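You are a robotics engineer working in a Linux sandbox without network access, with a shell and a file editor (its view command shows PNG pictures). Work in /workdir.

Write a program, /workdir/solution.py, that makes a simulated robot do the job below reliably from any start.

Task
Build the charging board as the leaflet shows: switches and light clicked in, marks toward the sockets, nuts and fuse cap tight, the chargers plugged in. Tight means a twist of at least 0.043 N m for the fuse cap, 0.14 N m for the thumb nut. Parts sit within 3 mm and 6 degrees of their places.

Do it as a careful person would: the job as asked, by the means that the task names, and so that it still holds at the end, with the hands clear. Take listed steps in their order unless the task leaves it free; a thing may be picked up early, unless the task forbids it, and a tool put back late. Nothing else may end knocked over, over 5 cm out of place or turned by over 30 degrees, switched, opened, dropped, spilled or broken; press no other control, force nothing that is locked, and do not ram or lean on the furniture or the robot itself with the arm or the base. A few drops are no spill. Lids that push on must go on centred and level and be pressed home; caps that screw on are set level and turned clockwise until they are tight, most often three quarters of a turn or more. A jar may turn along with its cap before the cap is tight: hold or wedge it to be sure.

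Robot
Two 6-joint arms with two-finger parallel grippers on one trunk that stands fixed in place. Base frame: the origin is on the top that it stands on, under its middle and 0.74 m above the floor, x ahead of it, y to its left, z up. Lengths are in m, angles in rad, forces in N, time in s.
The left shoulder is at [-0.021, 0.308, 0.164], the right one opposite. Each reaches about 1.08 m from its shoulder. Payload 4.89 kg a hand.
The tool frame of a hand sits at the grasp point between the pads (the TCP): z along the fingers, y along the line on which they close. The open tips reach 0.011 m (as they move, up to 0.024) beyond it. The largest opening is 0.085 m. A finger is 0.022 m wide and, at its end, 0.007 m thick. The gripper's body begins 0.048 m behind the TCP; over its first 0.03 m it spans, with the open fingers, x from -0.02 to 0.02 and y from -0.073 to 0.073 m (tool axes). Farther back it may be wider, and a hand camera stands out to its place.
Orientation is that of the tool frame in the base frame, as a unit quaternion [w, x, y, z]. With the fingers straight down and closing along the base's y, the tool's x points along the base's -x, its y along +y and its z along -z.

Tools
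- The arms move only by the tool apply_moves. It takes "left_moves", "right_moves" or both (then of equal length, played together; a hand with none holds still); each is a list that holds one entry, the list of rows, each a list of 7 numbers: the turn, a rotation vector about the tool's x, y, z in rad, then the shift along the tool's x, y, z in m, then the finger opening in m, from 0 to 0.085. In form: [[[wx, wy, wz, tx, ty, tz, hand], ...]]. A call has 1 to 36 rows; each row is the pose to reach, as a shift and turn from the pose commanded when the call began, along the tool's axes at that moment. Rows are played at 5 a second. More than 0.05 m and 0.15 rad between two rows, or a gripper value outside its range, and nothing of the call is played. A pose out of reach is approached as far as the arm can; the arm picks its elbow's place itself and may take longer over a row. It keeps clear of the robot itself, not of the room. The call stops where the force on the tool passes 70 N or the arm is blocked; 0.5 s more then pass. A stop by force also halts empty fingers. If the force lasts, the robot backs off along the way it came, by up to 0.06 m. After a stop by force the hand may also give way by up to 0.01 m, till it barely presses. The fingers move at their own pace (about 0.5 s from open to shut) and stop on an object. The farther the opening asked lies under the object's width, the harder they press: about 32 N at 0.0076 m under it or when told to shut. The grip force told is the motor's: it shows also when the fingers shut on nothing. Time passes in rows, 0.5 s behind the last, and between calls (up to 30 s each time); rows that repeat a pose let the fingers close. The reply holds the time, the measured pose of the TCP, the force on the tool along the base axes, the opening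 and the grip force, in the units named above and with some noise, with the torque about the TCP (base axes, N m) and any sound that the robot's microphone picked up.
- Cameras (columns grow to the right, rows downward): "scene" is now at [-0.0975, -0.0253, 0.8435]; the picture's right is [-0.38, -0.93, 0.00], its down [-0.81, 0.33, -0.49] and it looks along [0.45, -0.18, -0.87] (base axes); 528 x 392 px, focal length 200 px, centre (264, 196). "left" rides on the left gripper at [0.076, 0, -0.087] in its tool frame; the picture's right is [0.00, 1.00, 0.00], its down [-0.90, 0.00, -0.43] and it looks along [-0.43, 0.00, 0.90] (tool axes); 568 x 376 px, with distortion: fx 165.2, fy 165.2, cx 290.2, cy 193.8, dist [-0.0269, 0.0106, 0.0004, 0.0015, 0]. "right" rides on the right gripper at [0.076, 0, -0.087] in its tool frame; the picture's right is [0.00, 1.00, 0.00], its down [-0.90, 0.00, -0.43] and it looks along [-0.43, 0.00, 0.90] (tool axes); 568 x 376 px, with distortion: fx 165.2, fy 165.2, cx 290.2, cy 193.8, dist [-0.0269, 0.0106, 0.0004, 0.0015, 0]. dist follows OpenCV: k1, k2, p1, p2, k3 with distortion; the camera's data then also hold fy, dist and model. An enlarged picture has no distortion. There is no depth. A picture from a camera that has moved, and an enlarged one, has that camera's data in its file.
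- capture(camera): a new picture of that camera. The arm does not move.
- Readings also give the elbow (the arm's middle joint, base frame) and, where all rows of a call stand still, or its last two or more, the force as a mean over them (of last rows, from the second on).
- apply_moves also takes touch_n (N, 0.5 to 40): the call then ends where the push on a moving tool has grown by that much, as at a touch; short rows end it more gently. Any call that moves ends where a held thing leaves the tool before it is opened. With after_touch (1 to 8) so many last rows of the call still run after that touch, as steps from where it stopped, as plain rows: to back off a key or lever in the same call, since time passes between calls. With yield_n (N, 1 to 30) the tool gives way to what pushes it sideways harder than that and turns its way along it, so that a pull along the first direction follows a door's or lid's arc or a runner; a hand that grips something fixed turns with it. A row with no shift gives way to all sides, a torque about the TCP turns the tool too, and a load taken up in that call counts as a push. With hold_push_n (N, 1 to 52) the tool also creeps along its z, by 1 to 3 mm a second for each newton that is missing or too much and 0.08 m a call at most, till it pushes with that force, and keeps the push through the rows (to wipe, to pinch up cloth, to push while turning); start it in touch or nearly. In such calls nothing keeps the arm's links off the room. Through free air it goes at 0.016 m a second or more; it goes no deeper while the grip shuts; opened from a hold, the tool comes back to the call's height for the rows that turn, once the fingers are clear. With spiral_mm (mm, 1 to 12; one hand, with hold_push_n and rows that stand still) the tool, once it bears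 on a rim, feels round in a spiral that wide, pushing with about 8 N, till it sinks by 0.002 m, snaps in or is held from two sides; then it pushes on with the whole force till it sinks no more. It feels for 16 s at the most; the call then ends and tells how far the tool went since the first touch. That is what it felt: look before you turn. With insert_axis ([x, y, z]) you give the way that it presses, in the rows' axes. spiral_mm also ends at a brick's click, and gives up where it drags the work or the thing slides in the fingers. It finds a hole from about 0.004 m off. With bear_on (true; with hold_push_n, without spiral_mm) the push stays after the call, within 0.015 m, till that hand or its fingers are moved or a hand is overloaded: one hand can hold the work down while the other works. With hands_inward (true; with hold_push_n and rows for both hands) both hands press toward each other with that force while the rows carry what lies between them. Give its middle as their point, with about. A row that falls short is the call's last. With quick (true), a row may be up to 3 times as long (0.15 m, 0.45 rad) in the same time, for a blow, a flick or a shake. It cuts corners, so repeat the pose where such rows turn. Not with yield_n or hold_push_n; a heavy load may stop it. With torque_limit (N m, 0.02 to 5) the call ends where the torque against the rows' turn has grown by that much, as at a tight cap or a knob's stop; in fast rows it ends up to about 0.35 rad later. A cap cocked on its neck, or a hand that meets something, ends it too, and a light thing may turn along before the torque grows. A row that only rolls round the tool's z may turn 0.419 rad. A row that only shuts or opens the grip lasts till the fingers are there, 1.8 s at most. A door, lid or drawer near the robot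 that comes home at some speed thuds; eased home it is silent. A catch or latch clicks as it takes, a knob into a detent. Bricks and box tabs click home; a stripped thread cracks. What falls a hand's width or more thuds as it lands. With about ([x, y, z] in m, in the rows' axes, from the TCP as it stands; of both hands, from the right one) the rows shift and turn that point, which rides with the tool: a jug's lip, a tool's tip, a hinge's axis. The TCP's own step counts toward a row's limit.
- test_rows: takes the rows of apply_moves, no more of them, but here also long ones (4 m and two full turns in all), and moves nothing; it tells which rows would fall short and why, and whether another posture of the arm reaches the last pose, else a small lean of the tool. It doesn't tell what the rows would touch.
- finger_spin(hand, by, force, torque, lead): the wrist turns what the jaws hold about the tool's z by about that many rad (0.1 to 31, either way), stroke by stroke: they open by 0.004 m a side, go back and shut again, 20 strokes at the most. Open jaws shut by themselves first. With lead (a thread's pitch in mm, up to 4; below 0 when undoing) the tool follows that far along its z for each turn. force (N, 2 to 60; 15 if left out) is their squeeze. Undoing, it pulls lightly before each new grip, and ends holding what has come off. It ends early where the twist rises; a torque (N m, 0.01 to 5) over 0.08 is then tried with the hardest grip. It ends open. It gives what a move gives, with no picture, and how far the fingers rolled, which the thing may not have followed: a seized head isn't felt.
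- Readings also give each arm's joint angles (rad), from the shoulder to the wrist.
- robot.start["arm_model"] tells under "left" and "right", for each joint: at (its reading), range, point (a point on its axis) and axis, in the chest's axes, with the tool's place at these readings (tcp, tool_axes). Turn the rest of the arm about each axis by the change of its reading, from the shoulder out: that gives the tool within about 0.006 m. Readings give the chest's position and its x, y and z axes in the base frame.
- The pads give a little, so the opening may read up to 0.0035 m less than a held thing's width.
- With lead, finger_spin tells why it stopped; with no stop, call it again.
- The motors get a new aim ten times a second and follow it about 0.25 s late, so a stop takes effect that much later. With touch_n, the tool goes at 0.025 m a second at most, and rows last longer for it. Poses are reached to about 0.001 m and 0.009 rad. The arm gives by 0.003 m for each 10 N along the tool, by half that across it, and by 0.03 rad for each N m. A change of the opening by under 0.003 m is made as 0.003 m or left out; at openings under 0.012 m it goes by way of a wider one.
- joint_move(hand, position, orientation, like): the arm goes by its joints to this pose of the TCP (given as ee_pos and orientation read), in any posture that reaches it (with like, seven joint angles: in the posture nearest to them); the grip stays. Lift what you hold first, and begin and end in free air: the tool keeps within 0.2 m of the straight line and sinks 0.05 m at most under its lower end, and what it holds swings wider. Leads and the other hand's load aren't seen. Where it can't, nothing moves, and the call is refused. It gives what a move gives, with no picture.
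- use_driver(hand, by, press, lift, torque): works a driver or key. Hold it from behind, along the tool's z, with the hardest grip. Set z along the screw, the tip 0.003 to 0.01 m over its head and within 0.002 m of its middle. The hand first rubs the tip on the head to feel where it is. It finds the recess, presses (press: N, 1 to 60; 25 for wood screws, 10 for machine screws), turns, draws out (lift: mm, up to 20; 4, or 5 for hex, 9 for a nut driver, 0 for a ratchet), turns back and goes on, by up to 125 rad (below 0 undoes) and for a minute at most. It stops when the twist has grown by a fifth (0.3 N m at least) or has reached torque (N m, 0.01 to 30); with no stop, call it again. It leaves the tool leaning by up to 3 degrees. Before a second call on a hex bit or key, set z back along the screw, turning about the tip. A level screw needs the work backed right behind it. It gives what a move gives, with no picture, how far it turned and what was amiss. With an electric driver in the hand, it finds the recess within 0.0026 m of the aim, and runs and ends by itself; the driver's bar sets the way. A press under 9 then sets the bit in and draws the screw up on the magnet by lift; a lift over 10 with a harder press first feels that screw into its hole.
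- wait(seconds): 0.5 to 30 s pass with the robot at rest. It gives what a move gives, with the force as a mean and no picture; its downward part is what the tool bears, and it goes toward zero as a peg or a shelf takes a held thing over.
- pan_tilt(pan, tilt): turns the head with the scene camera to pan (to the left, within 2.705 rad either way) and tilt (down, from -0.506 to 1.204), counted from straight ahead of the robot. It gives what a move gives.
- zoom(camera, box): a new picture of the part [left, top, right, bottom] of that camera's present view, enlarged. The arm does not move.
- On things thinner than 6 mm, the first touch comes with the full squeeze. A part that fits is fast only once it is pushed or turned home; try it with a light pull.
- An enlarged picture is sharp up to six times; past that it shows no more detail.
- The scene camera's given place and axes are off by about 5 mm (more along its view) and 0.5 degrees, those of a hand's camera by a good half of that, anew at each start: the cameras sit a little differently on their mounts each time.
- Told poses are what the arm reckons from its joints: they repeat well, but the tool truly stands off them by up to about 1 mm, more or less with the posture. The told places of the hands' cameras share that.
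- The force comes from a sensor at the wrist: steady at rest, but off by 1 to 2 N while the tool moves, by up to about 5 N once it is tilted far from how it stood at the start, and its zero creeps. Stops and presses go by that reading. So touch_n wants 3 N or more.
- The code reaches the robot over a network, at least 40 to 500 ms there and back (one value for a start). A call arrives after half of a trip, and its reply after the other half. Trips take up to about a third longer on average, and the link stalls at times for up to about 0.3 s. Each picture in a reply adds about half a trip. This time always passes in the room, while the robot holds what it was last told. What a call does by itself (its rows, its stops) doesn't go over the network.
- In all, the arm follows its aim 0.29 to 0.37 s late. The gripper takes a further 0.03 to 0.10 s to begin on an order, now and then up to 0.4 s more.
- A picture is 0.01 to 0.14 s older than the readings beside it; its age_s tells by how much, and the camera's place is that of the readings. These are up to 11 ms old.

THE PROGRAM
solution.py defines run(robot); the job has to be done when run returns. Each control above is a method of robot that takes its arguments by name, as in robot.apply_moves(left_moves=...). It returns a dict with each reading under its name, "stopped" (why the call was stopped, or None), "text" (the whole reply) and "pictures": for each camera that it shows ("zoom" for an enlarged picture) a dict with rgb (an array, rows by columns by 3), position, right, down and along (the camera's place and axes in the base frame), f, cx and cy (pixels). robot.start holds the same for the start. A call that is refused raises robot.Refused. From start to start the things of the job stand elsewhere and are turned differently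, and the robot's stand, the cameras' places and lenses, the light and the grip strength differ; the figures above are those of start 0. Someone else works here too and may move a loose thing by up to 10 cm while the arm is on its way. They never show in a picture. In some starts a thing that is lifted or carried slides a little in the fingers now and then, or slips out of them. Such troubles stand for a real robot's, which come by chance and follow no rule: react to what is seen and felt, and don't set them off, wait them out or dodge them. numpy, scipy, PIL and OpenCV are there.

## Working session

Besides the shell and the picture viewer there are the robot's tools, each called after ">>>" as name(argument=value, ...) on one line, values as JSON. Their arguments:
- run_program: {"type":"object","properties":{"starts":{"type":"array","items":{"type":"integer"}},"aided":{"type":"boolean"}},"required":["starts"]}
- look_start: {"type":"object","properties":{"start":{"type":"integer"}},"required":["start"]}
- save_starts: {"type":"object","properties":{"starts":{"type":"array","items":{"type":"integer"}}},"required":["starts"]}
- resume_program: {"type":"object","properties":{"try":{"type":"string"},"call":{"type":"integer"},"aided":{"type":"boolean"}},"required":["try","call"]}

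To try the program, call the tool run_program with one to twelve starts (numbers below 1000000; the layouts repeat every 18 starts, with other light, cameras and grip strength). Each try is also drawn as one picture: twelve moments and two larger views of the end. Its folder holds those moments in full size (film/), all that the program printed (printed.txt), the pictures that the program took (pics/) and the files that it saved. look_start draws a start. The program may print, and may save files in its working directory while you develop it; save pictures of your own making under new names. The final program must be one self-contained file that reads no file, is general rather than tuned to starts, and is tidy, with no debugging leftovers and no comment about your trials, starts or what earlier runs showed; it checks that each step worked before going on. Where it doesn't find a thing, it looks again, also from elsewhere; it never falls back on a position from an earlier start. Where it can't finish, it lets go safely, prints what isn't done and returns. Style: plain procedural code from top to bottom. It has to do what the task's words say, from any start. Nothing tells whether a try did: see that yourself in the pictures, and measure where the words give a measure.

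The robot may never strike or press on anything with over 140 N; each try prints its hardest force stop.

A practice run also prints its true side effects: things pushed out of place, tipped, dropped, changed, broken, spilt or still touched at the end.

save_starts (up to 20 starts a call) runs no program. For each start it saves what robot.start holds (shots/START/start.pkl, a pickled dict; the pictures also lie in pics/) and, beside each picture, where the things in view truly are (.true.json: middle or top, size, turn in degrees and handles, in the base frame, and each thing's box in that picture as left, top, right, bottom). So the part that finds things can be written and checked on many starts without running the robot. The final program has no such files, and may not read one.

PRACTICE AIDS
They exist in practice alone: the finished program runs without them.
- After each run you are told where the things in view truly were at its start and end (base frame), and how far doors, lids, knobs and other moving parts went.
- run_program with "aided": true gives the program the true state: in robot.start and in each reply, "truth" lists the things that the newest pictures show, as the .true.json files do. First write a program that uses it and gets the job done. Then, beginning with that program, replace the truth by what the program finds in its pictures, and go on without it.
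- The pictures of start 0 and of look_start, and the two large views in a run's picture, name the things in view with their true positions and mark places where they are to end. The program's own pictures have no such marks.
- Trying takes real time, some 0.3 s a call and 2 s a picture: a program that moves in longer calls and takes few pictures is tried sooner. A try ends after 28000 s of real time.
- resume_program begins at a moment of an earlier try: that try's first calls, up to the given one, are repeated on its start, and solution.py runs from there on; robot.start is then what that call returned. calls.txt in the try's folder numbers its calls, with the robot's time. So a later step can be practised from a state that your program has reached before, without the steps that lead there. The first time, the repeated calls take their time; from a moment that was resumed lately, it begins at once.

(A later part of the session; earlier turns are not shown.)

```bash
cd /workdir; cat src/75_handling.py src/80_fitting.py src/90_run.py
```

```text
# ---------------------------------------------------------------- taking and setting down

def look_at(thing, move):
    """Bring a hand over a thing, for this move if there is one, and see how the thing lies; gives the hand."""
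    if move:
        hand, goal = move["hand"], move["pick"]
    else:
        views = [(effort(stance, posture(hand)) + 5 * T[2, 2], hand, T) for hand in HANDS
                 for T, stance in zip(*viewpoints(hand, middle_of(thing), 0.13, (0, 0.5)))]
        if not views:
            raise RuntimeError(f"no hand gets near the {thing['kind']}")
        _, hand, goal = min(views, key=lambda choice: choice[0])
    if hand not in state["adjusted"]:
        adjust_camera(hand)
    state["opening"][hand] = max(move["opening"], 0.045) if move else WIDEST
    travel(hand, goal, 0.03 if move else 0)
    picture = inspect(hand, thing.get("on", thing))
    if not picture or ("on" in thing and support(picture, thing, state["things"]) < 0.5):
        missed = thing if picture else thing.get("on", thing)
        state["gone"].append(missed)
        lose(missed)
        find_missing(wide_view(hand), 6)
        raise RuntimeError(f"the {thing['kind']} is not where it was seen")
    return hand


def take_up(thing, move, seat):
    """Grip a thing on its way to its seat; gives the move that it was gripped for."""
    for _ in range(4):
        hand = look_at(thing, move)
        move = plan(thing, seat)
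        if not move:
            raise RuntimeError(f"no grip is free on the {thing['kind']}")
        distance, angle = apart(tool(hand), raised(move["pick"], tool(hand)[2, 3] - move["pick"][2, 3]))
        if move["hand"] == hand and distance < 0.02 and angle < 0.3:
            break
    else:
        raise RuntimeError(f"the {thing['kind']} looks different from each side")
    state["opening"][hand] = move["opening"]
    if lower(hand, move["pick"]) > 0.003:
        lift(hand, 0.04)
        raise RuntimeError(f"something is in the way at the {thing['kind']}")
    set_fingers(hand, 0)
    if not -0.004 < gap(hand) - move["width"] < 0.002:
        set_fingers(hand, move["opening"])
        lift(hand, 0.04)
        raise RuntimeError(f"the fingers missed the {thing['kind']}")
    grip = move["grip"].copy()
    grip[::2, 3] = (inverse(tool(hand)) @ move["pick"] @ grip)[::2, 3]
    if thing.pop("on", None):
        state["gone"].append(dict(thing))
    thing.update(grip=grip, T=tool(hand) @ grip, move=move)
    state["held"][hand] = thing
    fit([take(hand, outline(thing, 0.015))], [(thing, in_hand(hand, 0.0001, 0.004))], 0.002, all_but(thing))
    return move


def still_held(hand):
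    return gap(hand) > 0.6 * state["held"][hand]["move"]["width"]


def let_go(hand, play_):
    """Open the fingers by so much and draw them up off the thing."""
    thing = state["held"].pop(hand)
    set_fingers(hand, max(thing["move"]["width"], gap(hand)) + play_)
    play(hand, line(tool(hand), raised(tool(hand), 0.045)))


def in_hand(hand, slide, swing):
    """The freedom of a held thing, which may have slid and swung between the pads; the fuse shows too little of that."""
    freedom = np.diag([max(slide, 0.002), 0.001, slide, 0.003, swing, 0.005]) @ np.kron(np.eye(2), tool(hand)[:3, :3].T)
    return freedom[1:2] if state["held"][hand]["kind"] == "fuse" else freedom


def sight(hand, move):
    """Look at the held thing and at what it goes onto, and note how both truly lie."""
    thing, carrier = state["held"][hand], move["carrier"]
    picture = take(hand, np.vstack([outline(thing, 0.015), outline(dict(thing, T=end_pose(move)), 0.035)]))
    if not still_held(hand):
        raise RuntimeError(f"the {thing['kind']} has slipped out")
    before, others = thing["T"], all_but(thing)
    fit([picture], [(thing, in_hand(hand, 0.0001, 0.004))], 0.002, others)
    unslid, borne_out = thing["T"], support(picture, thing, others)
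    if thing["kind"] != "fuse" and (apart(before, unslid)[0] > 0.001 or borne_out < 0.6):
        place(thing, before)
        place(thing, scan(picture, thing, in_hand(hand, 0.012, 0.35)[::2], 0.001, others))
        fit([picture], [(thing, in_hand(hand, 0.003, 0.1))], 0.002, others)
        if support(picture, thing, others) < borne_out + 0.05:
            place(thing, unslid)
    if carrier and not follow_up(picture, carrier, 0.004):
        if carrier is not board():
            lose(carrier)
        raise RuntimeError(f"the {carrier['kind']} is not where it was seen")


def aim(move):
    """The tool's pose with which the held thing is where it is to end."""
    return end_pose(move) @ inverse(state["held"][move["hand"]]["grip"])


def set_down(move):
    """Carry the held thing to its resting place and leave it there."""
    hand = move["hand"]
    travel(hand, aim(move))
    sight(hand, move)
    if lower(hand, raised(aim(move), -0.002), 3.0) > 0.006:
        state["taken"].append(end_pose(move)[:3, 3])
        raise RuntimeError("the resting place is taken")
    thing = state["held"][hand]
    let_go(hand, 0.012)
    place(thing, end_pose(move))


def put_back(hand):
    """Leave what a hand holds where it was taken from, or else on what lies under it."""
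    thing = state["held"][hand]
    spot_ = thing["move"]["pick"]
    try:
        if still_held(hand):
            travel(hand, spot_)
    except RuntimeError:
        spot_ = raised(tool(hand), -tool(hand)[2, 3])
    if still_held(hand):
        lower(hand, raised(spot_, -0.002), 3.0)
    if not still_held(hand):
        lose(thing)
    let_go(hand, 0.012)


# ---------------------------------------------------------------- fitting parts to the board

# For each part: how high over its seat it is clear of the board (mm), how high it stands once it has entered (mm),
# and the push (N) that takes it home.
FITS = {"socket": (18, 0, 8), "main switch": (18, 13.5, 25), "small switch": (18, 13.5, 25), "pilot light": (18, 13, 22),
        "cover": (18, 0, 8), "thumb nut": (10, 5.8, 4), "fuse": (9, 0, 4), "fuse cap": (13, 4.5, 4),
        **dict.fromkeys(CHARGERS, (22, 12.5, 30))}
CLICKING = ("main switch", "small switch", "pilot light") + CHARGERS
FUSE_DROP = 0.008


def height_left(move):
    """How far the held thing stands above its seat."""
    return tool(move["hand"])[2, 3] - aim(move)[2, 3]


def press(move, force, **options):
    """Push the held thing straight down, and note if it clicks."""
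    hand = move["hand"]
    play(hand, [tool(hand)] * 10, hold_push_n=force, insert_axis=(-tool(hand)[2, :3]).tolist(), **options)
    move["clicked"] = move.get("clicked") or "snap" in state["reply"]["text"]


def enter(move, clear, entered):
    """Line the held thing up over its seat and feel it in."""
    hand = move["hand"]
    travel(hand, raised(aim(move), clear + 0.01))
    sight(hand, move)
    for spiral in (3, 4, 5):
        lower(hand, raised(aim(move), clear + 0.003))
        sight(hand, move)
        if apart(state["held"][hand]["grip"], move["grip"])[1] > 0.17:
            raise RuntimeError("it has swung in the fingers")
        lower(hand, raised(aim(move), -0.003), 4.0)
        if entered + 0.002 < height_left(move) < clear + 0.003:
            press(move, 8, spiral_mm=spiral)
        if height_left(move) < entered + 0.002 and still_held(hand):
            return
        play(hand, line(tool(hand), raised(tool(hand), max(clear + 0.004 - height_left(move), 0.004))))
    raise RuntimeError("it does not go in")


def tighten(move, entered, pitch, lead, torque):
    """Screw the held thing down, the fingers centred on its thread; tells whether it came tight at the thread's end."""
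    hand, home = move["hand"], end_pose(move) @ inverse(move["grip"])
    for _ in range(6):
        upright = turn(np.cross(EZ, tool(hand)[:3, 2])) @ tool(hand)[:3, :3]
        centred = pose(home[:3, 3] + max(entered - lead * MM * move.get("turns", 0), 0) * EZ, upright)
        distance, angle = apart(tool(hand), centred)
        if distance > 0.001 or angle > 0.025:
            set_fingers(hand, move["width"] + 0.01)
            play(hand, [centred] * 2)
        reply = call("finger_spin", hand=hand, by=12.0, force=20.0, torque=torque, lead=lead)
        state["opening"][hand] = gap(hand)
        move["turns"] = move.get("turns", 0) + float(re.search(r"rolled: (-?[\d.]+)", reply["text"])[1]) / (2 * PI)
        if reply["stopped"]:
            return "rose to the torque" in reply["text"] and move["turns"] * pitch * MM > 0.6 * entered
    return False


def standing_proud(hand, thing, seat):
    """Look at a part on the board: how far its highest point is over its place, or None if it is not seen there."""
    base = board()
    play(hand, line(tool(hand), raised(tool(hand), 0.01)) * 3, 0.06)
    place(thing, base["T"] @ seat)
    picture = take(hand, outline(thing, 0.03))
    follow_up(picture, base, 0.002)
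    place(thing, base["T"] @ seat)
    trial = dict(thing, T=scan(picture, thing, np.array([[0, 0, 0.016, 0, 0, 0]]), 0.0005, all_but(thing)))
    fit([picture], [(trial, np.diag([0.0003, 0.0003, 0.005, 0.01, 0.01, 0.01]))], 0.002, all_but(thing))
    if support(picture, trial, all_but(thing)) < 0.5:
        return None
    return (outline(trial) - outline(thing))[:, 2].max()


def grip_again(thing, move, height):
    """Take hold of a part that stands this high over its seat."""
    hand = move["hand"]
    state["opening"][hand] = move["width"] + RELEASE
    lower(hand, raised(end_pose(move) @ inverse(move["grip"]), height))
    set_fingers(hand, 0)
    thing["grip"], state["held"][hand] = move["grip"], thing


def fit_in(move):
    """Bring the held thing to its seat and push or screw it home; tells whether it is felt, heard or seen to be there."""
    hand = move["hand"]
    thing = state["held"][hand]
    kind = thing["kind"]
    clear, entered, force = np.array(FITS[kind]) * (MM, MM, 1)
    enter(move, clear, entered)
    for harder in (1, 1.3, 1.6):
        press(move, force * harder)
        left = max(height_left(move), 0)
        felt = tighten(move, entered, *THREADS[kind]) if kind in THREADS else move["clicked"] if kind in CLICKING else left < 0.002
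        let_go(hand, RELEASE)
        proud = standing_proud(hand, thing, raised(move["target"], -FUSE_DROP * (kind == "fuse")))
        seen = proud is not None and proud < 0.002
        if felt and (seen or proud is None or kind == "fuse") or harder == 1.6:
            break
        grip_again(thing, move, left if proud is None else max(proud, 0))
    thing["on"] = board()
    return felt or (seen and kind not in THREADS)


# ---------------------------------------------------------------- the job

# The leaflet's steps: each part and where the hand leaves it on the base (mm).
STEPS = [("socket", (x, 33, 18)) for x in COLUMNS] + [("main switch", (-112, -37, 18))]
STEPS += [("small switch", (x, -37, 18)) for x in COLUMNS] + [("pilot light", (-157, -45, 18)), ("cover", (0, 0, 36))]
STEPS += [("thumb nut", (x, y, 44)) for x, y in STUDS] + [("fuse", (*HOLDER, 40)), ("fuse cap", (*HOLDER, 45))]
STEPS += [(kind, (x, 33, 48)) for kind, x in zip(CHARGERS + CHARGERS[::-1], COLUMNS)]


def attempt(action, *arguments):
    """What the action gives; or None if it runs into trouble, and the hands are then emptied."""
    try:
        return action(*arguments)
    except (RuntimeError, state["robot"].Refused) as trouble:
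        print(f"  trouble: {trouble}")
        for hand in list(state["held"]):
            put_back(hand)
        return None


def choose(kind, seat):
    """The loose thing of this kind to take next, and its first move if one is free."""
    things = sorted(loose(kind), key=lambda thing: thing.get("tries", 0) + np.linalg.norm(thing["T"][:3, 3] - board()["T"][:3, 3]))
    for thing in things:
        move = plan(thing, seat)
        if move:
            return thing, move
    return things[0], None


def bring_home(kind, seat):
    """Find such a part, turn it upright if need be, and fit it; tells whether it is in its seat."""
    if kind in CHARGERS:
        search("rack")
    if not search(kind):
        return False
    thing, move = choose(kind, seat)
    thing["tries"] = thing.get("tries", 0) + 1
    for _ in range(4):
        move = take_up(thing, move, seat)
        if move["final"]:
            return fit_in(move)
        set_down(move)
        move = plan(thing, seat)
    raise RuntimeError(f"the {kind} does not come upright")


def do_step(kind, seat):
    """Fit one part, looking over the table anew if that keeps going wrong; tells whether it worked."""
    print(f"{kind} at {seat[:2]} mm")
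    for tries in range(10):
        if tries % 3 == 0:
            state["barred"] = {hand: [] for hand in HANDS}
        if tries % 3 == 2:
            attempt(survey)
        outcome = attempt(bring_home, kind, shift(*MM * np.array(seat)))
        if outcome is not None:
            return outcome
    return False


def run(robot):
    begin(robot)
    left = list(STEPS)
    if search("base"):
        while left and do_step(*left[0]):
            left.pop(0)
    for hand in HANDS:
        attempt(back_off, hand)
    print("not done: " + ", ".join(kind for kind, _ in left) if left else "the board is built")
```

```bash
cd /workdir; cat src/60_survey.py src/65_looking.py
```

```text
# ---------------------------------------------------------------- the table, seen from above

def find_table(picture):
    """Note the outline of the grey top that the robot stands on, and the wall where there is one."""
    ground = np.stack(np.meshgrid(np.arange(-0.8, 1.4, 0.005), np.arange(-1.3, 1.3, 0.005), 0.0), axis=-1)[:, :, 0]
    pixels = project(picture, ground)
    seen = pixels_at(picture["robot"], pixels) > 8.9
    colours = pixels_at(cv2.GaussianBlur(picture["rgb"].astype(np.float32), (0, 0), 1.2), pixels)
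    near = seen & (np.linalg.norm(ground, axis=2) < 0.25)
    light, warmth, green = np.moveaxis(tones(colours, np.median(colours[near], axis=0)), -1, 0)
    even = cv2.morphologyEx(light, cv2.MORPH_GRADIENT, np.ones((5, 5))) < 0.15
    grey = even & seen & (np.abs(warmth) < 0.05) & (np.abs(green) < 0.04) & (np.abs(light) < 0.6)
    grey = cv2.morphologyEx(grey.astype(np.uint8), cv2.MORPH_OPEN, np.ones((7, 7)))
    _, patches, sizes, _ = cv2.connectedComponentsWithStats(grey)
    top = ground[(grey > 0) & (sizes[patches, cv2.CC_STAT_AREA] > 400)]
    wall = ground[even & seen & (green > 0.09) & (np.linalg.norm(ground, axis=2) < 1.4)]
    if len(wall) > 2000:
        angles, distances = np.radians(np.arange(0, 360, 0.5)), np.arange(0, 1.5, 0.004)
        wrong = [np.searchsorted(np.sort(wall[::5] @ n), distances) - np.searchsorted(np.sort(top[::5] @ n), distances)
                 for n in np.stack([np.cos(angles), np.sin(angles), 0 * angles], axis=1)]
        i, j = np.unravel_index(cv2.GaussianBlur(np.array(wrong, float), (0, 0), 2).argmin(), np.shape(wrong))
        state["room"] = [(spin(EZ, angles[i]) @ shift(distances[j] + 0.5, 0, 0), np.array([0.5, 3, 3]), 0.0)]
        top = top[top @ turn(EZ * angles[i])[:, 0] < distances[j]]
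    middle, size, angle = cv2.minAreaRect(top[:, :2].astype(np.float32))
    state["table"] = (shift(*middle, 0) @ spin(EZ, np.radians(angle)), np.array(size) / 2)


def inside_table(points):
    """How far each point lies inside that part of the table which the arms reach."""
    frame, half = state["table"]
    return np.minimum(np.min(half - np.abs(carry(inverse(frame), points)[..., :2]), axis=-1),
                      0.95 - np.hypot(points[..., 0] - FOOT[0], np.abs(points[..., 1]) + FOOT[1]))


def table_spots(step, margin):
    """Points all over the table."""
    spots = np.stack(np.meshgrid(np.arange(-0.3, 1.1, step), np.arange(-1.2, 1.2, step), 0.0), axis=-1).reshape(-1, 3)
    return spots[inside_table(spots) > margin]


def clear_view(eye):
    """Move the arms to where they hide least of the table from the scene camera."""
    spots = table_spots(0.04, 0.02)
    ways = (spots - eye) / np.linalg.norm(spots - eye, axis=1, keepdims=True)
    worth = np.exp(-np.sum((spots - spots.mean(0)) ** 2, axis=1) / 0.3)
    for hand in HANDS:
        choices = perches(hand)
        balls = link_balls(whole_arm(hand, choices)) - (*eye, 0)
        hidden = np.sum(balls[..., :3] ** 2, axis=2)[..., None] - (balls[..., :3] @ ways.T) ** 2 < (balls[..., 3:] + 0.01) ** 2
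        costs = hidden.any(1) @ worth + 0.15 * effort(choices, posture(hand)) ** 2
        perch(hand, choices[np.argsort(costs)])


def overview(times=3):
    """The whole table in one fine picture, pieced together from enlarged views of the scene camera."""
    middle = table_spots(0.05, 0).mean(0) - state["eye"]["scene"]
    call("pan_tilt", pan=float(np.arctan2(middle[1], middle[0])), tilt=1.2)
    clear_view(state["eye"]["scene"])
    raw = call("capture", camera="scene")["pictures"]["scene"]
    wide = prepare("scene", raw)
    find_table(wide)
    size = np.array(raw["rgb"].shape[1::-1])
    spots = table_spots(0.02, 0)
    pixels = np.clip(project(wide, np.vstack([spots, spots + 0.05 * EZ])), 0, size)
    coarse = cv2.resize(raw["rgb"], None, fx=times, fy=times, interpolation=cv2.INTER_CUBIC).astype(np.float32)
    fine, tile = coarse.copy(), size // times
    for top in np.arange(pixels[:, 1].min(), pixels[:, 1].max(), tile[1] - 2):
        band = pixels[(pixels[:, 1] >= top) & (pixels[:, 1] <= top + tile[1]), 0]
        for left in np.arange(band.min(), band.max(), tile[0] - 2):
            corner = np.minimum((left, top), size - tile).astype(int)
            part = call("zoom", camera="scene", box=[*corner.tolist(), *(corner + tile).tolist()])["pictures"]["zoom"]
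            scale = times * raw["f"] / part["f"]
            warp = np.array([[scale, 0, times * raw["cx"] - scale * part["cx"]], [0, scale, times * raw["cy"] - scale * part["cy"]]])
            warp[:, 2] += (scale - 1) / 2
            patch_ = cv2.warpAffine(np.dstack([part["rgb"], np.ones(part["rgb"].shape[:2])]).astype(np.float32), warp, tuple(size * times))
            covered = patch_[..., 3] > 0.999
            fine[covered] = patch_[covered, :3] * np.median((coarse[covered] + 1) / (patch_[covered, :3] + 1), axis=0)
    return prepare("scene", dict(raw, rgb=fine, f=times * raw["f"], cx=times * raw["cx"], cy=times * raw["cy"]))


def find_missing(picture, tries):
    """Add what a wide picture shows of the things that are not known yet."""
    for kind in LARGE:
        picture.pop("tones", None)
        discover(picture, [kind], 3)
    picture.pop("tones", None)
    discover(picture, [kind for kind in COUNTS if kind not in LARGE + ("fuse",)], tries)
    for stand in of_kind("stand")[:not of_kind("fuse")]:
        fuse = {"kind": "fuse", "T": raised(stand["T"], 0.004), "on": stand}
        if not refuted(fuse) if picture["camera"] == "scene" else support(picture, fuse, state["things"]) > 0.7:
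            state["things"].append(fuse)
    discover(picture, ["fuse"], 4)


def update_from(picture):
    """Bring the list of things up to date with the picture of the whole table."""
    for base in of_kind("base"):
        follow_up(picture, base, 0.003, 0.12, 0.6)
    for thing in list(state["things"]):
        if "on" not in thing and thing["kind"] not in ("leaflet", "base") and in_view(picture, thing) > 0.5:
            trial = dict(thing)
            fit([picture], [(trial, flat())], 0.003, all_but(thing))
            if support(picture, trial, all_but(thing)) < 0.5:
                forget(thing)
    find_missing(picture, 14)


def hidden(points):
    """Which of these points the last overview did not show."""
    return pixels_at(state["overview"]["robot"], project(state["overview"], points)[None])[0] < 8.9


def survey():
    """Look over the whole table with the scene camera; while something is missing, hidden spots count as taken."""
    state["overview"] = overview()
    update_from(state["overview"])
    state["cruise"] = CRUISE if of_kind("leaflet") else 0.3
    spots = table_spots(0.04, 0.07)
    state["taken"] = list(spots[hidden(spots)]) if len(state["things"]) < sum(COUNTS.values()) else []


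def begin(robot):
    state.update(robot=robot, reply={}, tool={}, eye={}, mount={}, things=[], held={}, room=[], cruise=0.3, adjusted=[], busy=None,
                 barred={hand: [] for hand in HANDS}, lost=[], gone=[], taken=[])
    note_reply(robot.start)
    for camera, raw in robot.start["pictures"].items():
        state["mount"][camera] = np.eye(4)
        state["eye"][camera] = raw["position"] if camera == "scene" else inverse(tool(camera)) @ told_view(raw)
    state["opening"] = {hand: gap(hand) for hand in HANDS}
    find_table(prepare("scene", robot.start["pictures"]["scene"]))


# ---------------------------------------------------------------- looking closely

DOWN = spin(EY, PI)


def board():
    return of_kind("base")[0]


def viewpoints(hand, point, distance, leans):
    """Tool poses that point at a place from this distance, and their postures."""
    turns = np.arange(12) * PI / 6
    tools = np.array([pose(point) @ spin(EZ, a) @ spin(EY, lean) @ DOWN @ spin(EZ, b) @ shift(0, 0, -distance)
                      for lean in leans for a in turns for b in (turns[::3] if lean else [0])])
    gaps = transit_slack(hand, postures(hand, tools), hand_balls(WIDEST), boxes_of(state["things"]), stump(other(hand)))
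    return tools[gaps > 0.001], postures(hand, tools[gaps > 0.001])


def reconcile(pictures, top):
    """Shift the board, and the camera on its mount, till the pictures agree on where the board is."""
    camera, terms, offsets = pictures[0]["camera"], [np.diag([0.01, 0.01, 0.3, 0.3, 0.3])], [np.zeros(5)]
    for picture in pictures:
        T = view(picture)
        ray = middle_of(top) - T[:3, 3]
        terms.append(np.hstack([np.eye(2), np.outer(ray[:2] / ray[2], T[2, :3]) - T[:2, :3]]))
        offsets.append((scan(picture, top, flat(0.04, 0.03), 0.003, parts_on(top)) - top["T"])[:2, 3])
    change = np.linalg.lstsq(np.vstack(terms), np.concatenate(offsets), rcond=None)[0]
    place(top, shift(*change[:2], 0) @ top["T"])
    state["mount"][camera] = state["mount"][camera] @ pose(change[2:])
    for error in (0.012, 0.008, 0.004):
        fit(pictures, [(top, flat())], error, state["things"], mount=0.003)


def adjust_camera(hand):
    """Find how a hand's camera truly sits on its mount, from several views of the board."""
    top, pictures, taken = board(), [], []
    for x, lean in ((-0.12, 0.0), (0.12, 0.45), (0.0, 0.45), (-0.12, 0.45)):
        tools, stances = viewpoints(hand, carry(top["T"], (x, 0, 0.02)), 0.16, (lean, 0.6))
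        if len(tools):
            novelty = [min([apart(T, before)[1] for before in taken] + [1.6]) for T in tools]
            taken.append(tools[np.argmin(effort(stances, posture(hand)) - 3 * np.array(novelty) - 3 * (-tools[:, 2, 2] > 0.85))])
            travel(hand, taken[-1])
            pictures.append(take(hand, outline(top, 0.02)))
    if len(pictures) < 2:
        raise RuntimeError(f"the {hand} hand cannot look at the board")
    before = top["T"]
    reconcile(pictures, top)
    if min(support(picture, top, state["things"]) for picture in pictures) < 0.7:
        place(top, before)
        state["mount"][hand] = np.eye(4)
        raise RuntimeError("the views of the board do not agree")
    state["adjusted"].append(hand)
    if len(state["adjusted"]) == 1 and apart(top["T"], before)[0] < 0.025:
        adjust_scene(top["T"] @ inverse(before))


def adjust_scene(change):
    """Set the scene camera right, and all that it showed, now that the base has been shifted to its true place."""
    picture, base = state["overview"], board()
    state["mount"]["scene"] = inverse(picture["told"]) @ change @ view(picture)
    rest = [thing for thing in all_but(base) if "on" not in thing]
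    for thing in rest:
        place(thing, change @ thing["T"])
    fit([picture], [(base, flat(0, 0))] + [(thing, flat()) for thing in rest if thing["kind"] != "leaflet"], 0.003, state["things"], mount=0.003)


def wide_view(hand):
    return take(hand, carry(tool(hand) @ state["eye"][hand], [(-1, -1, 0.1), (1, 1, 0.1)]))


def follow_up(picture, thing, error, slide=0.03, swing=0.15):
    """Fit a large thing to a picture, from error off or else from slide and swing off; tells whether the picture bears it out."""
    before = thing["T"]
    for far in (False, True):
        if far:
            error = max(error, slide / 20)
            place(thing, scan(picture, thing, flat(slide, swing), error / 2, state["things"]))
        fit([picture], [(thing, flat())], error, state["things"])
        if support(picture, thing, state["things"]) > 0.6:
            return True
        place(thing, before)
    return False


def inspect(hand, thing):
    """Look at a loose thing from where the hand is, and note how it truly lies; gives the picture, or None if it is not there."""
    picture = take(hand, outline(thing, 0.04))
    others = all_but(thing, *parts_on(thing))
    for neighbour in others:
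        if "on" not in neighbour and neighbour["kind"] != "leaflet" and in_view(picture, neighbour) > 0.4:
            before = neighbour["T"]
            fit([picture], [(neighbour, flat(0.003, 0.03))], 0.003, state["things"])
            if support(picture, neighbour, state["things"]) < 0.75:
                place(neighbour, before)
    pixel = project(picture, middle_of(thing))
    guesses = [guess for top in tops_at(picture, pixel) for guess in guesses_for(thing["kind"], top)]
    likely = dict(thing, T=scan(picture, thing, flat(0.012, 0.15), 0.002, others))
    found = identify(picture, pixel, guesses, 0.02, others, [likely])
    if found:
        place(thing, found["T"])
    return found and picture


def loose(kind):
    """The known things of a kind that are not on the board."""
    return [thing for thing in of_kind(kind) if thing.get("on", thing)["kind"] != "base" or kind == "base"]


def go_and_look(point):
    """Bring the nearer hand's camera over a place, and note what is new there."""
    views = [(effort(stance, posture(hand)) + 5 * T[2, 2] + 10 * (hand not in state["adjusted"]), hand, T) for hand in HANDS
             for T, stance in zip(*viewpoints(hand, point, 0.16, (0, 0.5)))]
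    if views:
        _, hand, goal = min(views, key=lambda choice: choice[0])
        state["opening"][hand] = WIDEST
        travel(hand, goal)
        find_missing(wide_view(hand), 6)


def lose(thing):
    """Strike a thing off the list, and keep in mind where to look for it."""
    state["lost"].append(thing)
    forget(thing)


def search(kind):
    """Look for all that was lost where it was lost; and if no loose thing of this kind is known, over the whole table,
    then closely from place to place. Tells whether one is known."""
    while state["lost"]:
        thing = state["lost"].pop()
        if len(of_kind(thing["kind"])) < COUNTS[thing["kind"]]:
            attempt(go_and_look, middle_of(thing) * (1, 1, 0))
    for _ in range(2):
        if not loose(kind):
            attempt(survey)
    if not loose(kind) and "overview" in state:
        spots = table_spots(0.16, 0.05)
        middle = np.mean([thing["T"][:3, 3] for thing in state["things"]] or spots, axis=0)
        for point in spots[np.argsort(np.linalg.norm(spots - middle, axis=1) - 0.25 * hidden(spots))][:24]:
            if not loose(kind):
                attempt(go_and_look, point)
    return bool(loose(kind))
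```

```bash
cd /workdir; cat dev/debug.py dev/e7.py dev/e8.py; cat tmp/t32.py
```

```text
# ---------------------------------------------------------------- dev hooks
import pickle, time, copy, traceback
np.set_printoptions(precision=4, suppress=True, linewidth=170)
DEV = {"n": 0, "t0": time.time(), "truth": {}}
_call = call
def call(control, **arguments):
    t = time.time()
    r = _call(control, **arguments)
    short = {k: (len(v[0]) if k.endswith("_moves") else v) for k, v in arguments.items()}
    extra = ""
    for h in HANDS:
        if (h + "_moves" in arguments or arguments.get("hand") == h) and control != "test_rows":
            extra = f"p={np.array(r[h+'_ee_pos'])} F={r[h+'_contact_force']} M={r[h+'_moment']} o={r[h+'_opening']} g={r[h+'_gripper_force']}"
    known = ("time_s", "left_", "right_", "chest", "head")
    words = " | ".join(l for l in r["text"].splitlines() if l.strip() and not l.startswith(known) and "joints allow a turn" not in l)
    DEV["n"] += 1
    with open("log.txt", "a") as f:
        f.write(f"[{DEV['n']}] t={r['time_s']} real={time.time()-DEV['t0']:.0f} {control} {short} {extra} {'STOP '+str(r['stopped']) if r['stopped'] else ''} {words[:700] if control not in ('zoom','capture') else ''}\n")
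    if r.get("truth"):
        DEV["truth_now"] = r["truth"]
    return r
def note(*a):
    with open("log.txt", "a") as f:
        print("   ", *a, file=f)
def dump(name, **what):
    st = {k: v for k, v in state.items() if k not in ("robot", "reply", "overview")}
    st["reply"] = {k: v for k, v in state["reply"].items() if k != "pictures"}
    def slim(p):
        return dict(p, root=None, rgb=cv2.imencode(".png", np.clip(p["rgb"], 0, 255).round().astype(np.uint8))[1], robot=cv2.imencode(".png", (p["robot"] * 5000).astype(np.uint16))[1], tones=None, grain=None)
    what = {k: slim(v) if isinstance(v, dict) and "rgb" in v else v for k, v in what.items()}
    pickle.dump(dict(what, state=st, truth=DEV.get("truth_now")), open(name + ".pkl", "wb"))

def rel(T, to=None):
    L = T if to is None else inverse(to) @ T
    return f"{(L[:3,3]*1e3).round(2)} rot {np.degrees(turn_vector(L)).round(2)}"
def draw(p, things=None):
    im = np.clip(p["rgb"], 0, 255).astype(np.uint8).copy()
    im = cv2.resize(im, None, fx=1.5, fy=1.5, interpolation=cv2.INTER_CUBIC)
    for t in (state["things"] if things is None else things):
        P, _, st = visible_edges(p, t, state["things"], most=1500)
        for (u, v), s in zip(project(p, carry(t["T"], P)), st):
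            cv2.circle(im, (int(round((u + .5) * 1.5 - .5)), int(round((v + .5) * 1.5 - .5))), 0, (0, 255, 0) if np.linalg.norm(s) > 1.5 else (255, 0, 255), -1)
    return im
def show(name, p=None):
    t = time.process_time()
    cv2.imwrite(f"{DEV['n']:04d}_{name}.jpg", draw(DEV["picture"] if p is None else p)[..., ::-1])
_take = take
def take(hand, points):
    DEV["picture"] = _take(hand, points)
    return DEV["picture"]
_inspect = inspect
def inspect(hand, thing):
    before = thing["T"]; st = copy.deepcopy(state["things"]); DEV["picture"] = None
    ok = _inspect(hand, thing)
    note("inspect", thing["kind"], bool(ok), "at", middle_of(thing), "up", thing["T"][2, :3].round(1), "moved", rel(thing["T"], before), "sup %.2f" % support(DEV["picture"], thing, state["things"]))
    show("inspect"); dump(f"{DEV['n']:04d}_inspect", picture=DEV["picture"], before=st, index=[t is thing for t in state["things"]].index(True))
    return ok
_sight = sight
def sight(hand, move):
    thing = state["held"][hand]; g = thing["grip"]; c = move["carrier"] and move["carrier"]["T"]; st = copy.deepcopy(state["things"])
    try:
        return _sight(hand, move)
    finally:
        note("sight", thing["kind"], "in hand", rel(thing["grip"] @ inverse(g), None), "sup %.2f" % support(DEV["picture"], thing, state["things"]),
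             "" if c is None else "carrier moved " + rel(move["carrier"]["T"], c) + " sup %.2f" % support(DEV["picture"], move["carrier"], state["things"]))
        show("sight"); dump(f"{DEV['n']:04d}_sight", picture=DEV["picture"], before=st, move=move)
_plan = plan
def plan(thing, seat):
    t = time.process_time(); m = _plan(thing, seat)
    note("plan", thing["kind"], middle_of(thing), "%.1fs" % (time.process_time() - t), m and (m["hand"], "FINAL" if m["final"] else end_pose(m)[:3, 3].round(3).tolist(), "tilt %.0f" % np.degrees(np.arccos(-m["pick"][2, 2].clip(-1, 1))), "up then %.0f" % end_pose(m)[2, 2], "w %.0f o %.0f cost %.1f" % (m["width"] * 1e3, m["opening"] * 1e3, m["cost"])))
    return m
_adjust = adjust_camera
def adjust_camera(hand):
    _adjust(hand)
    note("mount", hand, rel(state["mount"][hand]), "scene", rel(state["mount"]["scene"]), "base", rel(of_kind("base")[0]["T"]))
    show("adjust")
_survey = survey
def survey():
    _survey()
    note("survey missing", {k: COUNTS[k] - len(of_kind(k)) for k in COUNTS if len(of_kind(k)) < COUNTS[k]})
    show("survey", state["overview"]); dump(f"{DEV['n']:04d}_survey", picture=state["overview"])
def checkpoint(name):
    st = {k: v for k, v in state.items() if k not in ("robot", "reply")}
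    st["overview"] = dict(st["overview"], rgb=None, root=None, tones=None, grain=None, robot=st["overview"]["robot"].astype(np.float16)) if state["adjusted"] else st["overview"]
    st["reply"] = {k: v for k, v in state["reply"].items() if k != "pictures"}
    pickle.dump(dict(state=st, n=DEV["n"], pictures=state["robot"].start["pictures"]), open(f"cp_{name}.pkl", "wb")); note("CHECKPOINT", name, "call", DEV["n"])
def resume(robot, f):
    d = pickle.load(open(f, "rb")); state.update(d["state"]); state["robot"] = robot; DEV["n"] = d["n"]
    robot.start["pictures"] = d["pictures"]; state["overview"]["robot"] = np.float32(state["overview"]["robot"])
_fit = fit
def fit(pictures, loose, error, others, mount=0.0):
    if mount and len(pictures) > 1:
        dump(f"{DEV['n']:04d}_bundle", **{f"p{i}": p for i, p in enumerate(pictures)})
    _fit(pictures, loose, error, others, mount)

def true_near(thing):
    c = [t for t in DEV.get("truth_now") or [] if t["name"].split()[-1] in thing["kind"] or t["name"].split()[0] in thing["kind"]]
    if not c: return ""
    t = min(c, key=lambda t: np.linalg.norm(t["centre"] - middle_of(thing)))
    return f"TRUE d={((t['centre'] - middle_of(thing)) * 1e3).round(1)} z={t['foot_top_z']} tilt={t['tilt']}"
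_proud = standing_proud
def standing_proud(hand, thing, seat):
    r = _proud(hand, thing, seat)
    note("proud", thing["kind"], r and round(r * 1e3, 1), "sup %.2f" % support(DEV["picture"], thing, state["things"]), true_near(thing))
    show("done"); dump(f"{DEV['n']:04d}_done", picture=DEV["picture"], index=[t is thing for t in state["things"]].index(True), seat=seat)
    return r
_press = press
def press(m, force, **options):
    r = _press(m, force, **options)
    note("off", rel(state["held"][m["hand"]]["T"], end_pose(m)))
    return r
_lower = lower
def lower(hand, goal, touch=5.0):
    r = _lower(hand, goal, touch)
    if hand in state["held"] and state["reply"]["stopped"]:
        note("off", rel(state["held"][hand]["T"], end_pose(state["held"][hand]["move"])))
    return r
_take_up = take_up
def take_up(thing, move, seat):
    m = _take_up(thing, move, seat)
    note("took", thing["kind"], "in hand", rel(thing["grip"] @ inverse(m["grip"])), "sup %.2f" % support(DEV["picture"], thing, state["things"]), true_near(thing))
    show("took"); dump(f"{DEV['n']:04d}_took", picture=DEV["picture"])
    return m
_find_missing = find_missing
def find_missing(picture, tries):
    n = list(state["things"]); _find_missing(picture, tries)
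    if picture["camera"] != "scene":
        note("found", [(t["kind"], middle_of(t).round(3).tolist()) for t in state["things"] if not any(t is o for o in n)])
        show("wide", picture); dump(f"{DEV['n']:04d}_wide", picture=picture, before=n)
_print = print
def print(*a, **k):
    _print(*a, **k)
    if not k: note("PRINT", *a)
_do_step = do_step
def do_step(*step):
    i = STEPS.index(step); note("STEP", i, step); checkpoint(str(i))
    try:
        return _do_step(*step)
    except Exception:
        note("CRASH", traceback.format_exc()); raise
_attempt = attempt
def attempt(action, *arguments):
    if DEV.get("troubles", 0) >= 5 and action in (bring_home, survey):
        return False
    r = _attempt(action, *arguments)
    if r is None and action is bring_home:
        DEV["troubles"] = DEV.get("troubles", 0) + 1
    return r
def run(robot):
    begin(robot)
    search("base")
    failed = 0
    for step in STEPS:
        DEV["troubles"] = 0
        try:
            ok = do_step(*step)
        except Exception as e:
            print("crash", repr(e)); ok = False
            for hand in list(state["held"]):
                thing = state["held"][hand]; let_go(hand, 0.01); forget(thing)
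        if not ok:
            print("FAILED", step); failed += 1
        if failed >= 3 or state["reply"]["time_s"] > 1900:
            break
    for hand in HANDS:
        attempt(back_off, hand)
def run(robot):
    import os, json
    begin(robot)
    rng = np.random.default_rng(int.from_bytes(os.urandom(4), "little"))
    state["cruise"] = 0.3
    out = open("probe.jsonl", "w")
    def go(hand, p):
        a = posture(hand); b = np.array(p)
        up = a.copy(); up[2] = max(a[2], 0.4)
        follow(hand, way_rows(hand, [a, up + 1e-6, np.r_[b[:2], max(b[2], 0.4), b[3:]], b + 1e-6]))
    for hand in ("left", "right"):
        if hand == "left":
            go("right", (-2.2, 0.5, 0.4, 0, PI / 2, 0)); go("left", (1.0, 0.7, 0.35, 0, PI / 2, 0))
        else:
            go("left", (0.3, 0.3, 0.45, 0, PI / 2, 0)); go("right", (0.3, 0.35, 0.35, 0, PI / 2, 0))
        n = 0
        while n < 55:
            phi = rng.uniform(-0.6, 2.3); u = np.array([np.cos(phi), np.sin(phi), 0])
            z = rng.choice([rng.uniform(0.015, 0.05), rng.uniform(0.02, 0.2)])
            R = turn(np.cross(EZ, u) * rng.uniform(-0.1, 0.95)) @ turn(u * rng.uniform(-0.5, 0.5)) @ turn(EZ * phi) @ DOWN[:3, :3] @ turn(EZ * (rng.choice([0, PI / 2, PI, -PI / 2]) + rng.uniform(-0.5, 0.5)))
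            tools = [pose(FOOT + u * r + z * EZ, R) for r in np.arange(0.25, 0.049, -0.01)]
            P = postures(hand, tools); opening = float(rng.choice([0.01, 0.04, 0.066, 0.085]))
            if not arm(hand, P[:11])[2].all() or slack(hand, P[:1], hand_balls(opening) * (1, 1, 1, 0), [], stump(other(hand)), -0.02)[0] < 0: continue
            way = list(arm(hand, posture(hand) + (P[0] - posture(hand)) * np.linspace(0, 1, 16)[1:, None])[0])
            state["opening"][hand] = opening
            rows = rows_to(hand, way + tools, 1.0)
            if len(rows) < 36: continue
            text = call("test_rows", **{hand + "_moves": [rows.tolist()]})["text"]
            m = re.search(r"\(row (\d+): (.*?); short by ([\d.]+) m and ([\d.]+)", text)
            out.write(json.dumps(dict(hand=hand, T=tools[0].tolist(), u=u.tolist(), opening=opening, hit=m and m.groups())) + "\n"); out.flush()
            n += 1
        state["opening"][hand] = 0.085
exec(open('/workdir/dev/off.py').read())
from collections import Counter
D=[json.loads(l) for f in glob.glob('runs/020_*/probe.jsonl') for l in open(f)]
print(Counter((d['hand'],d['hit'] and d['hit'][1],d['hit'] and int(d['hit'][0])>16) for d in D))
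B=[]
for d in D:
    if d['hit'] and int(d['hit'][0])>16 and ('body' in d['hit'][1] or 'meet' in d['hit'][1]):
        r=0.25-0.01*(int(d['hit'][0])-16)+float(d['hit'][2]); T=np.array(d['T']); u=np.array(d['u']); T[:3,3]+=u*(r-0.25)
        B.append(dict(d,T=T,r=r,u=u,why=d['hit'][1]))
pickle.dump(B,open('tmp/probe.pkl','wb'))
foot=arm('right',np.zeros(6))[1][:1]
if __name__=='__main__':
  for b in sorted([b for b in B if b['hand']=='left'],key=lambda b:b['T'][2,3])[::3]:
    T=b['T']; f=placed(T[None],hand_balls(b['opening'])); g=np.array([capsule_gaps(f[:,k:k+1],foot)[0] for k in range(f.shape[1])]); k=g.argmin(); u=b['u']
    print('phi %4.0f z %3.0f r %3.0f lean %3.0f side %3.0f x.u %5.2f o %2.0f gap %3.0f'%(np.degrees(np.arctan2(u[1],u[0])),T[2,3]*1e3,b['r']*1e3,np.degrees(np.arcsin(-T[:3,2]@u)),np.degrees(np.arcsin(T[:3,2]@np.cross(EZ,u))),T[:3,0]@u,b['opening']*1e3,g.min()*1e3),(hand_balls(b['opening'])[k,:3]*1e3).round(),b['why'][-10:],b['hit'][2:])
```

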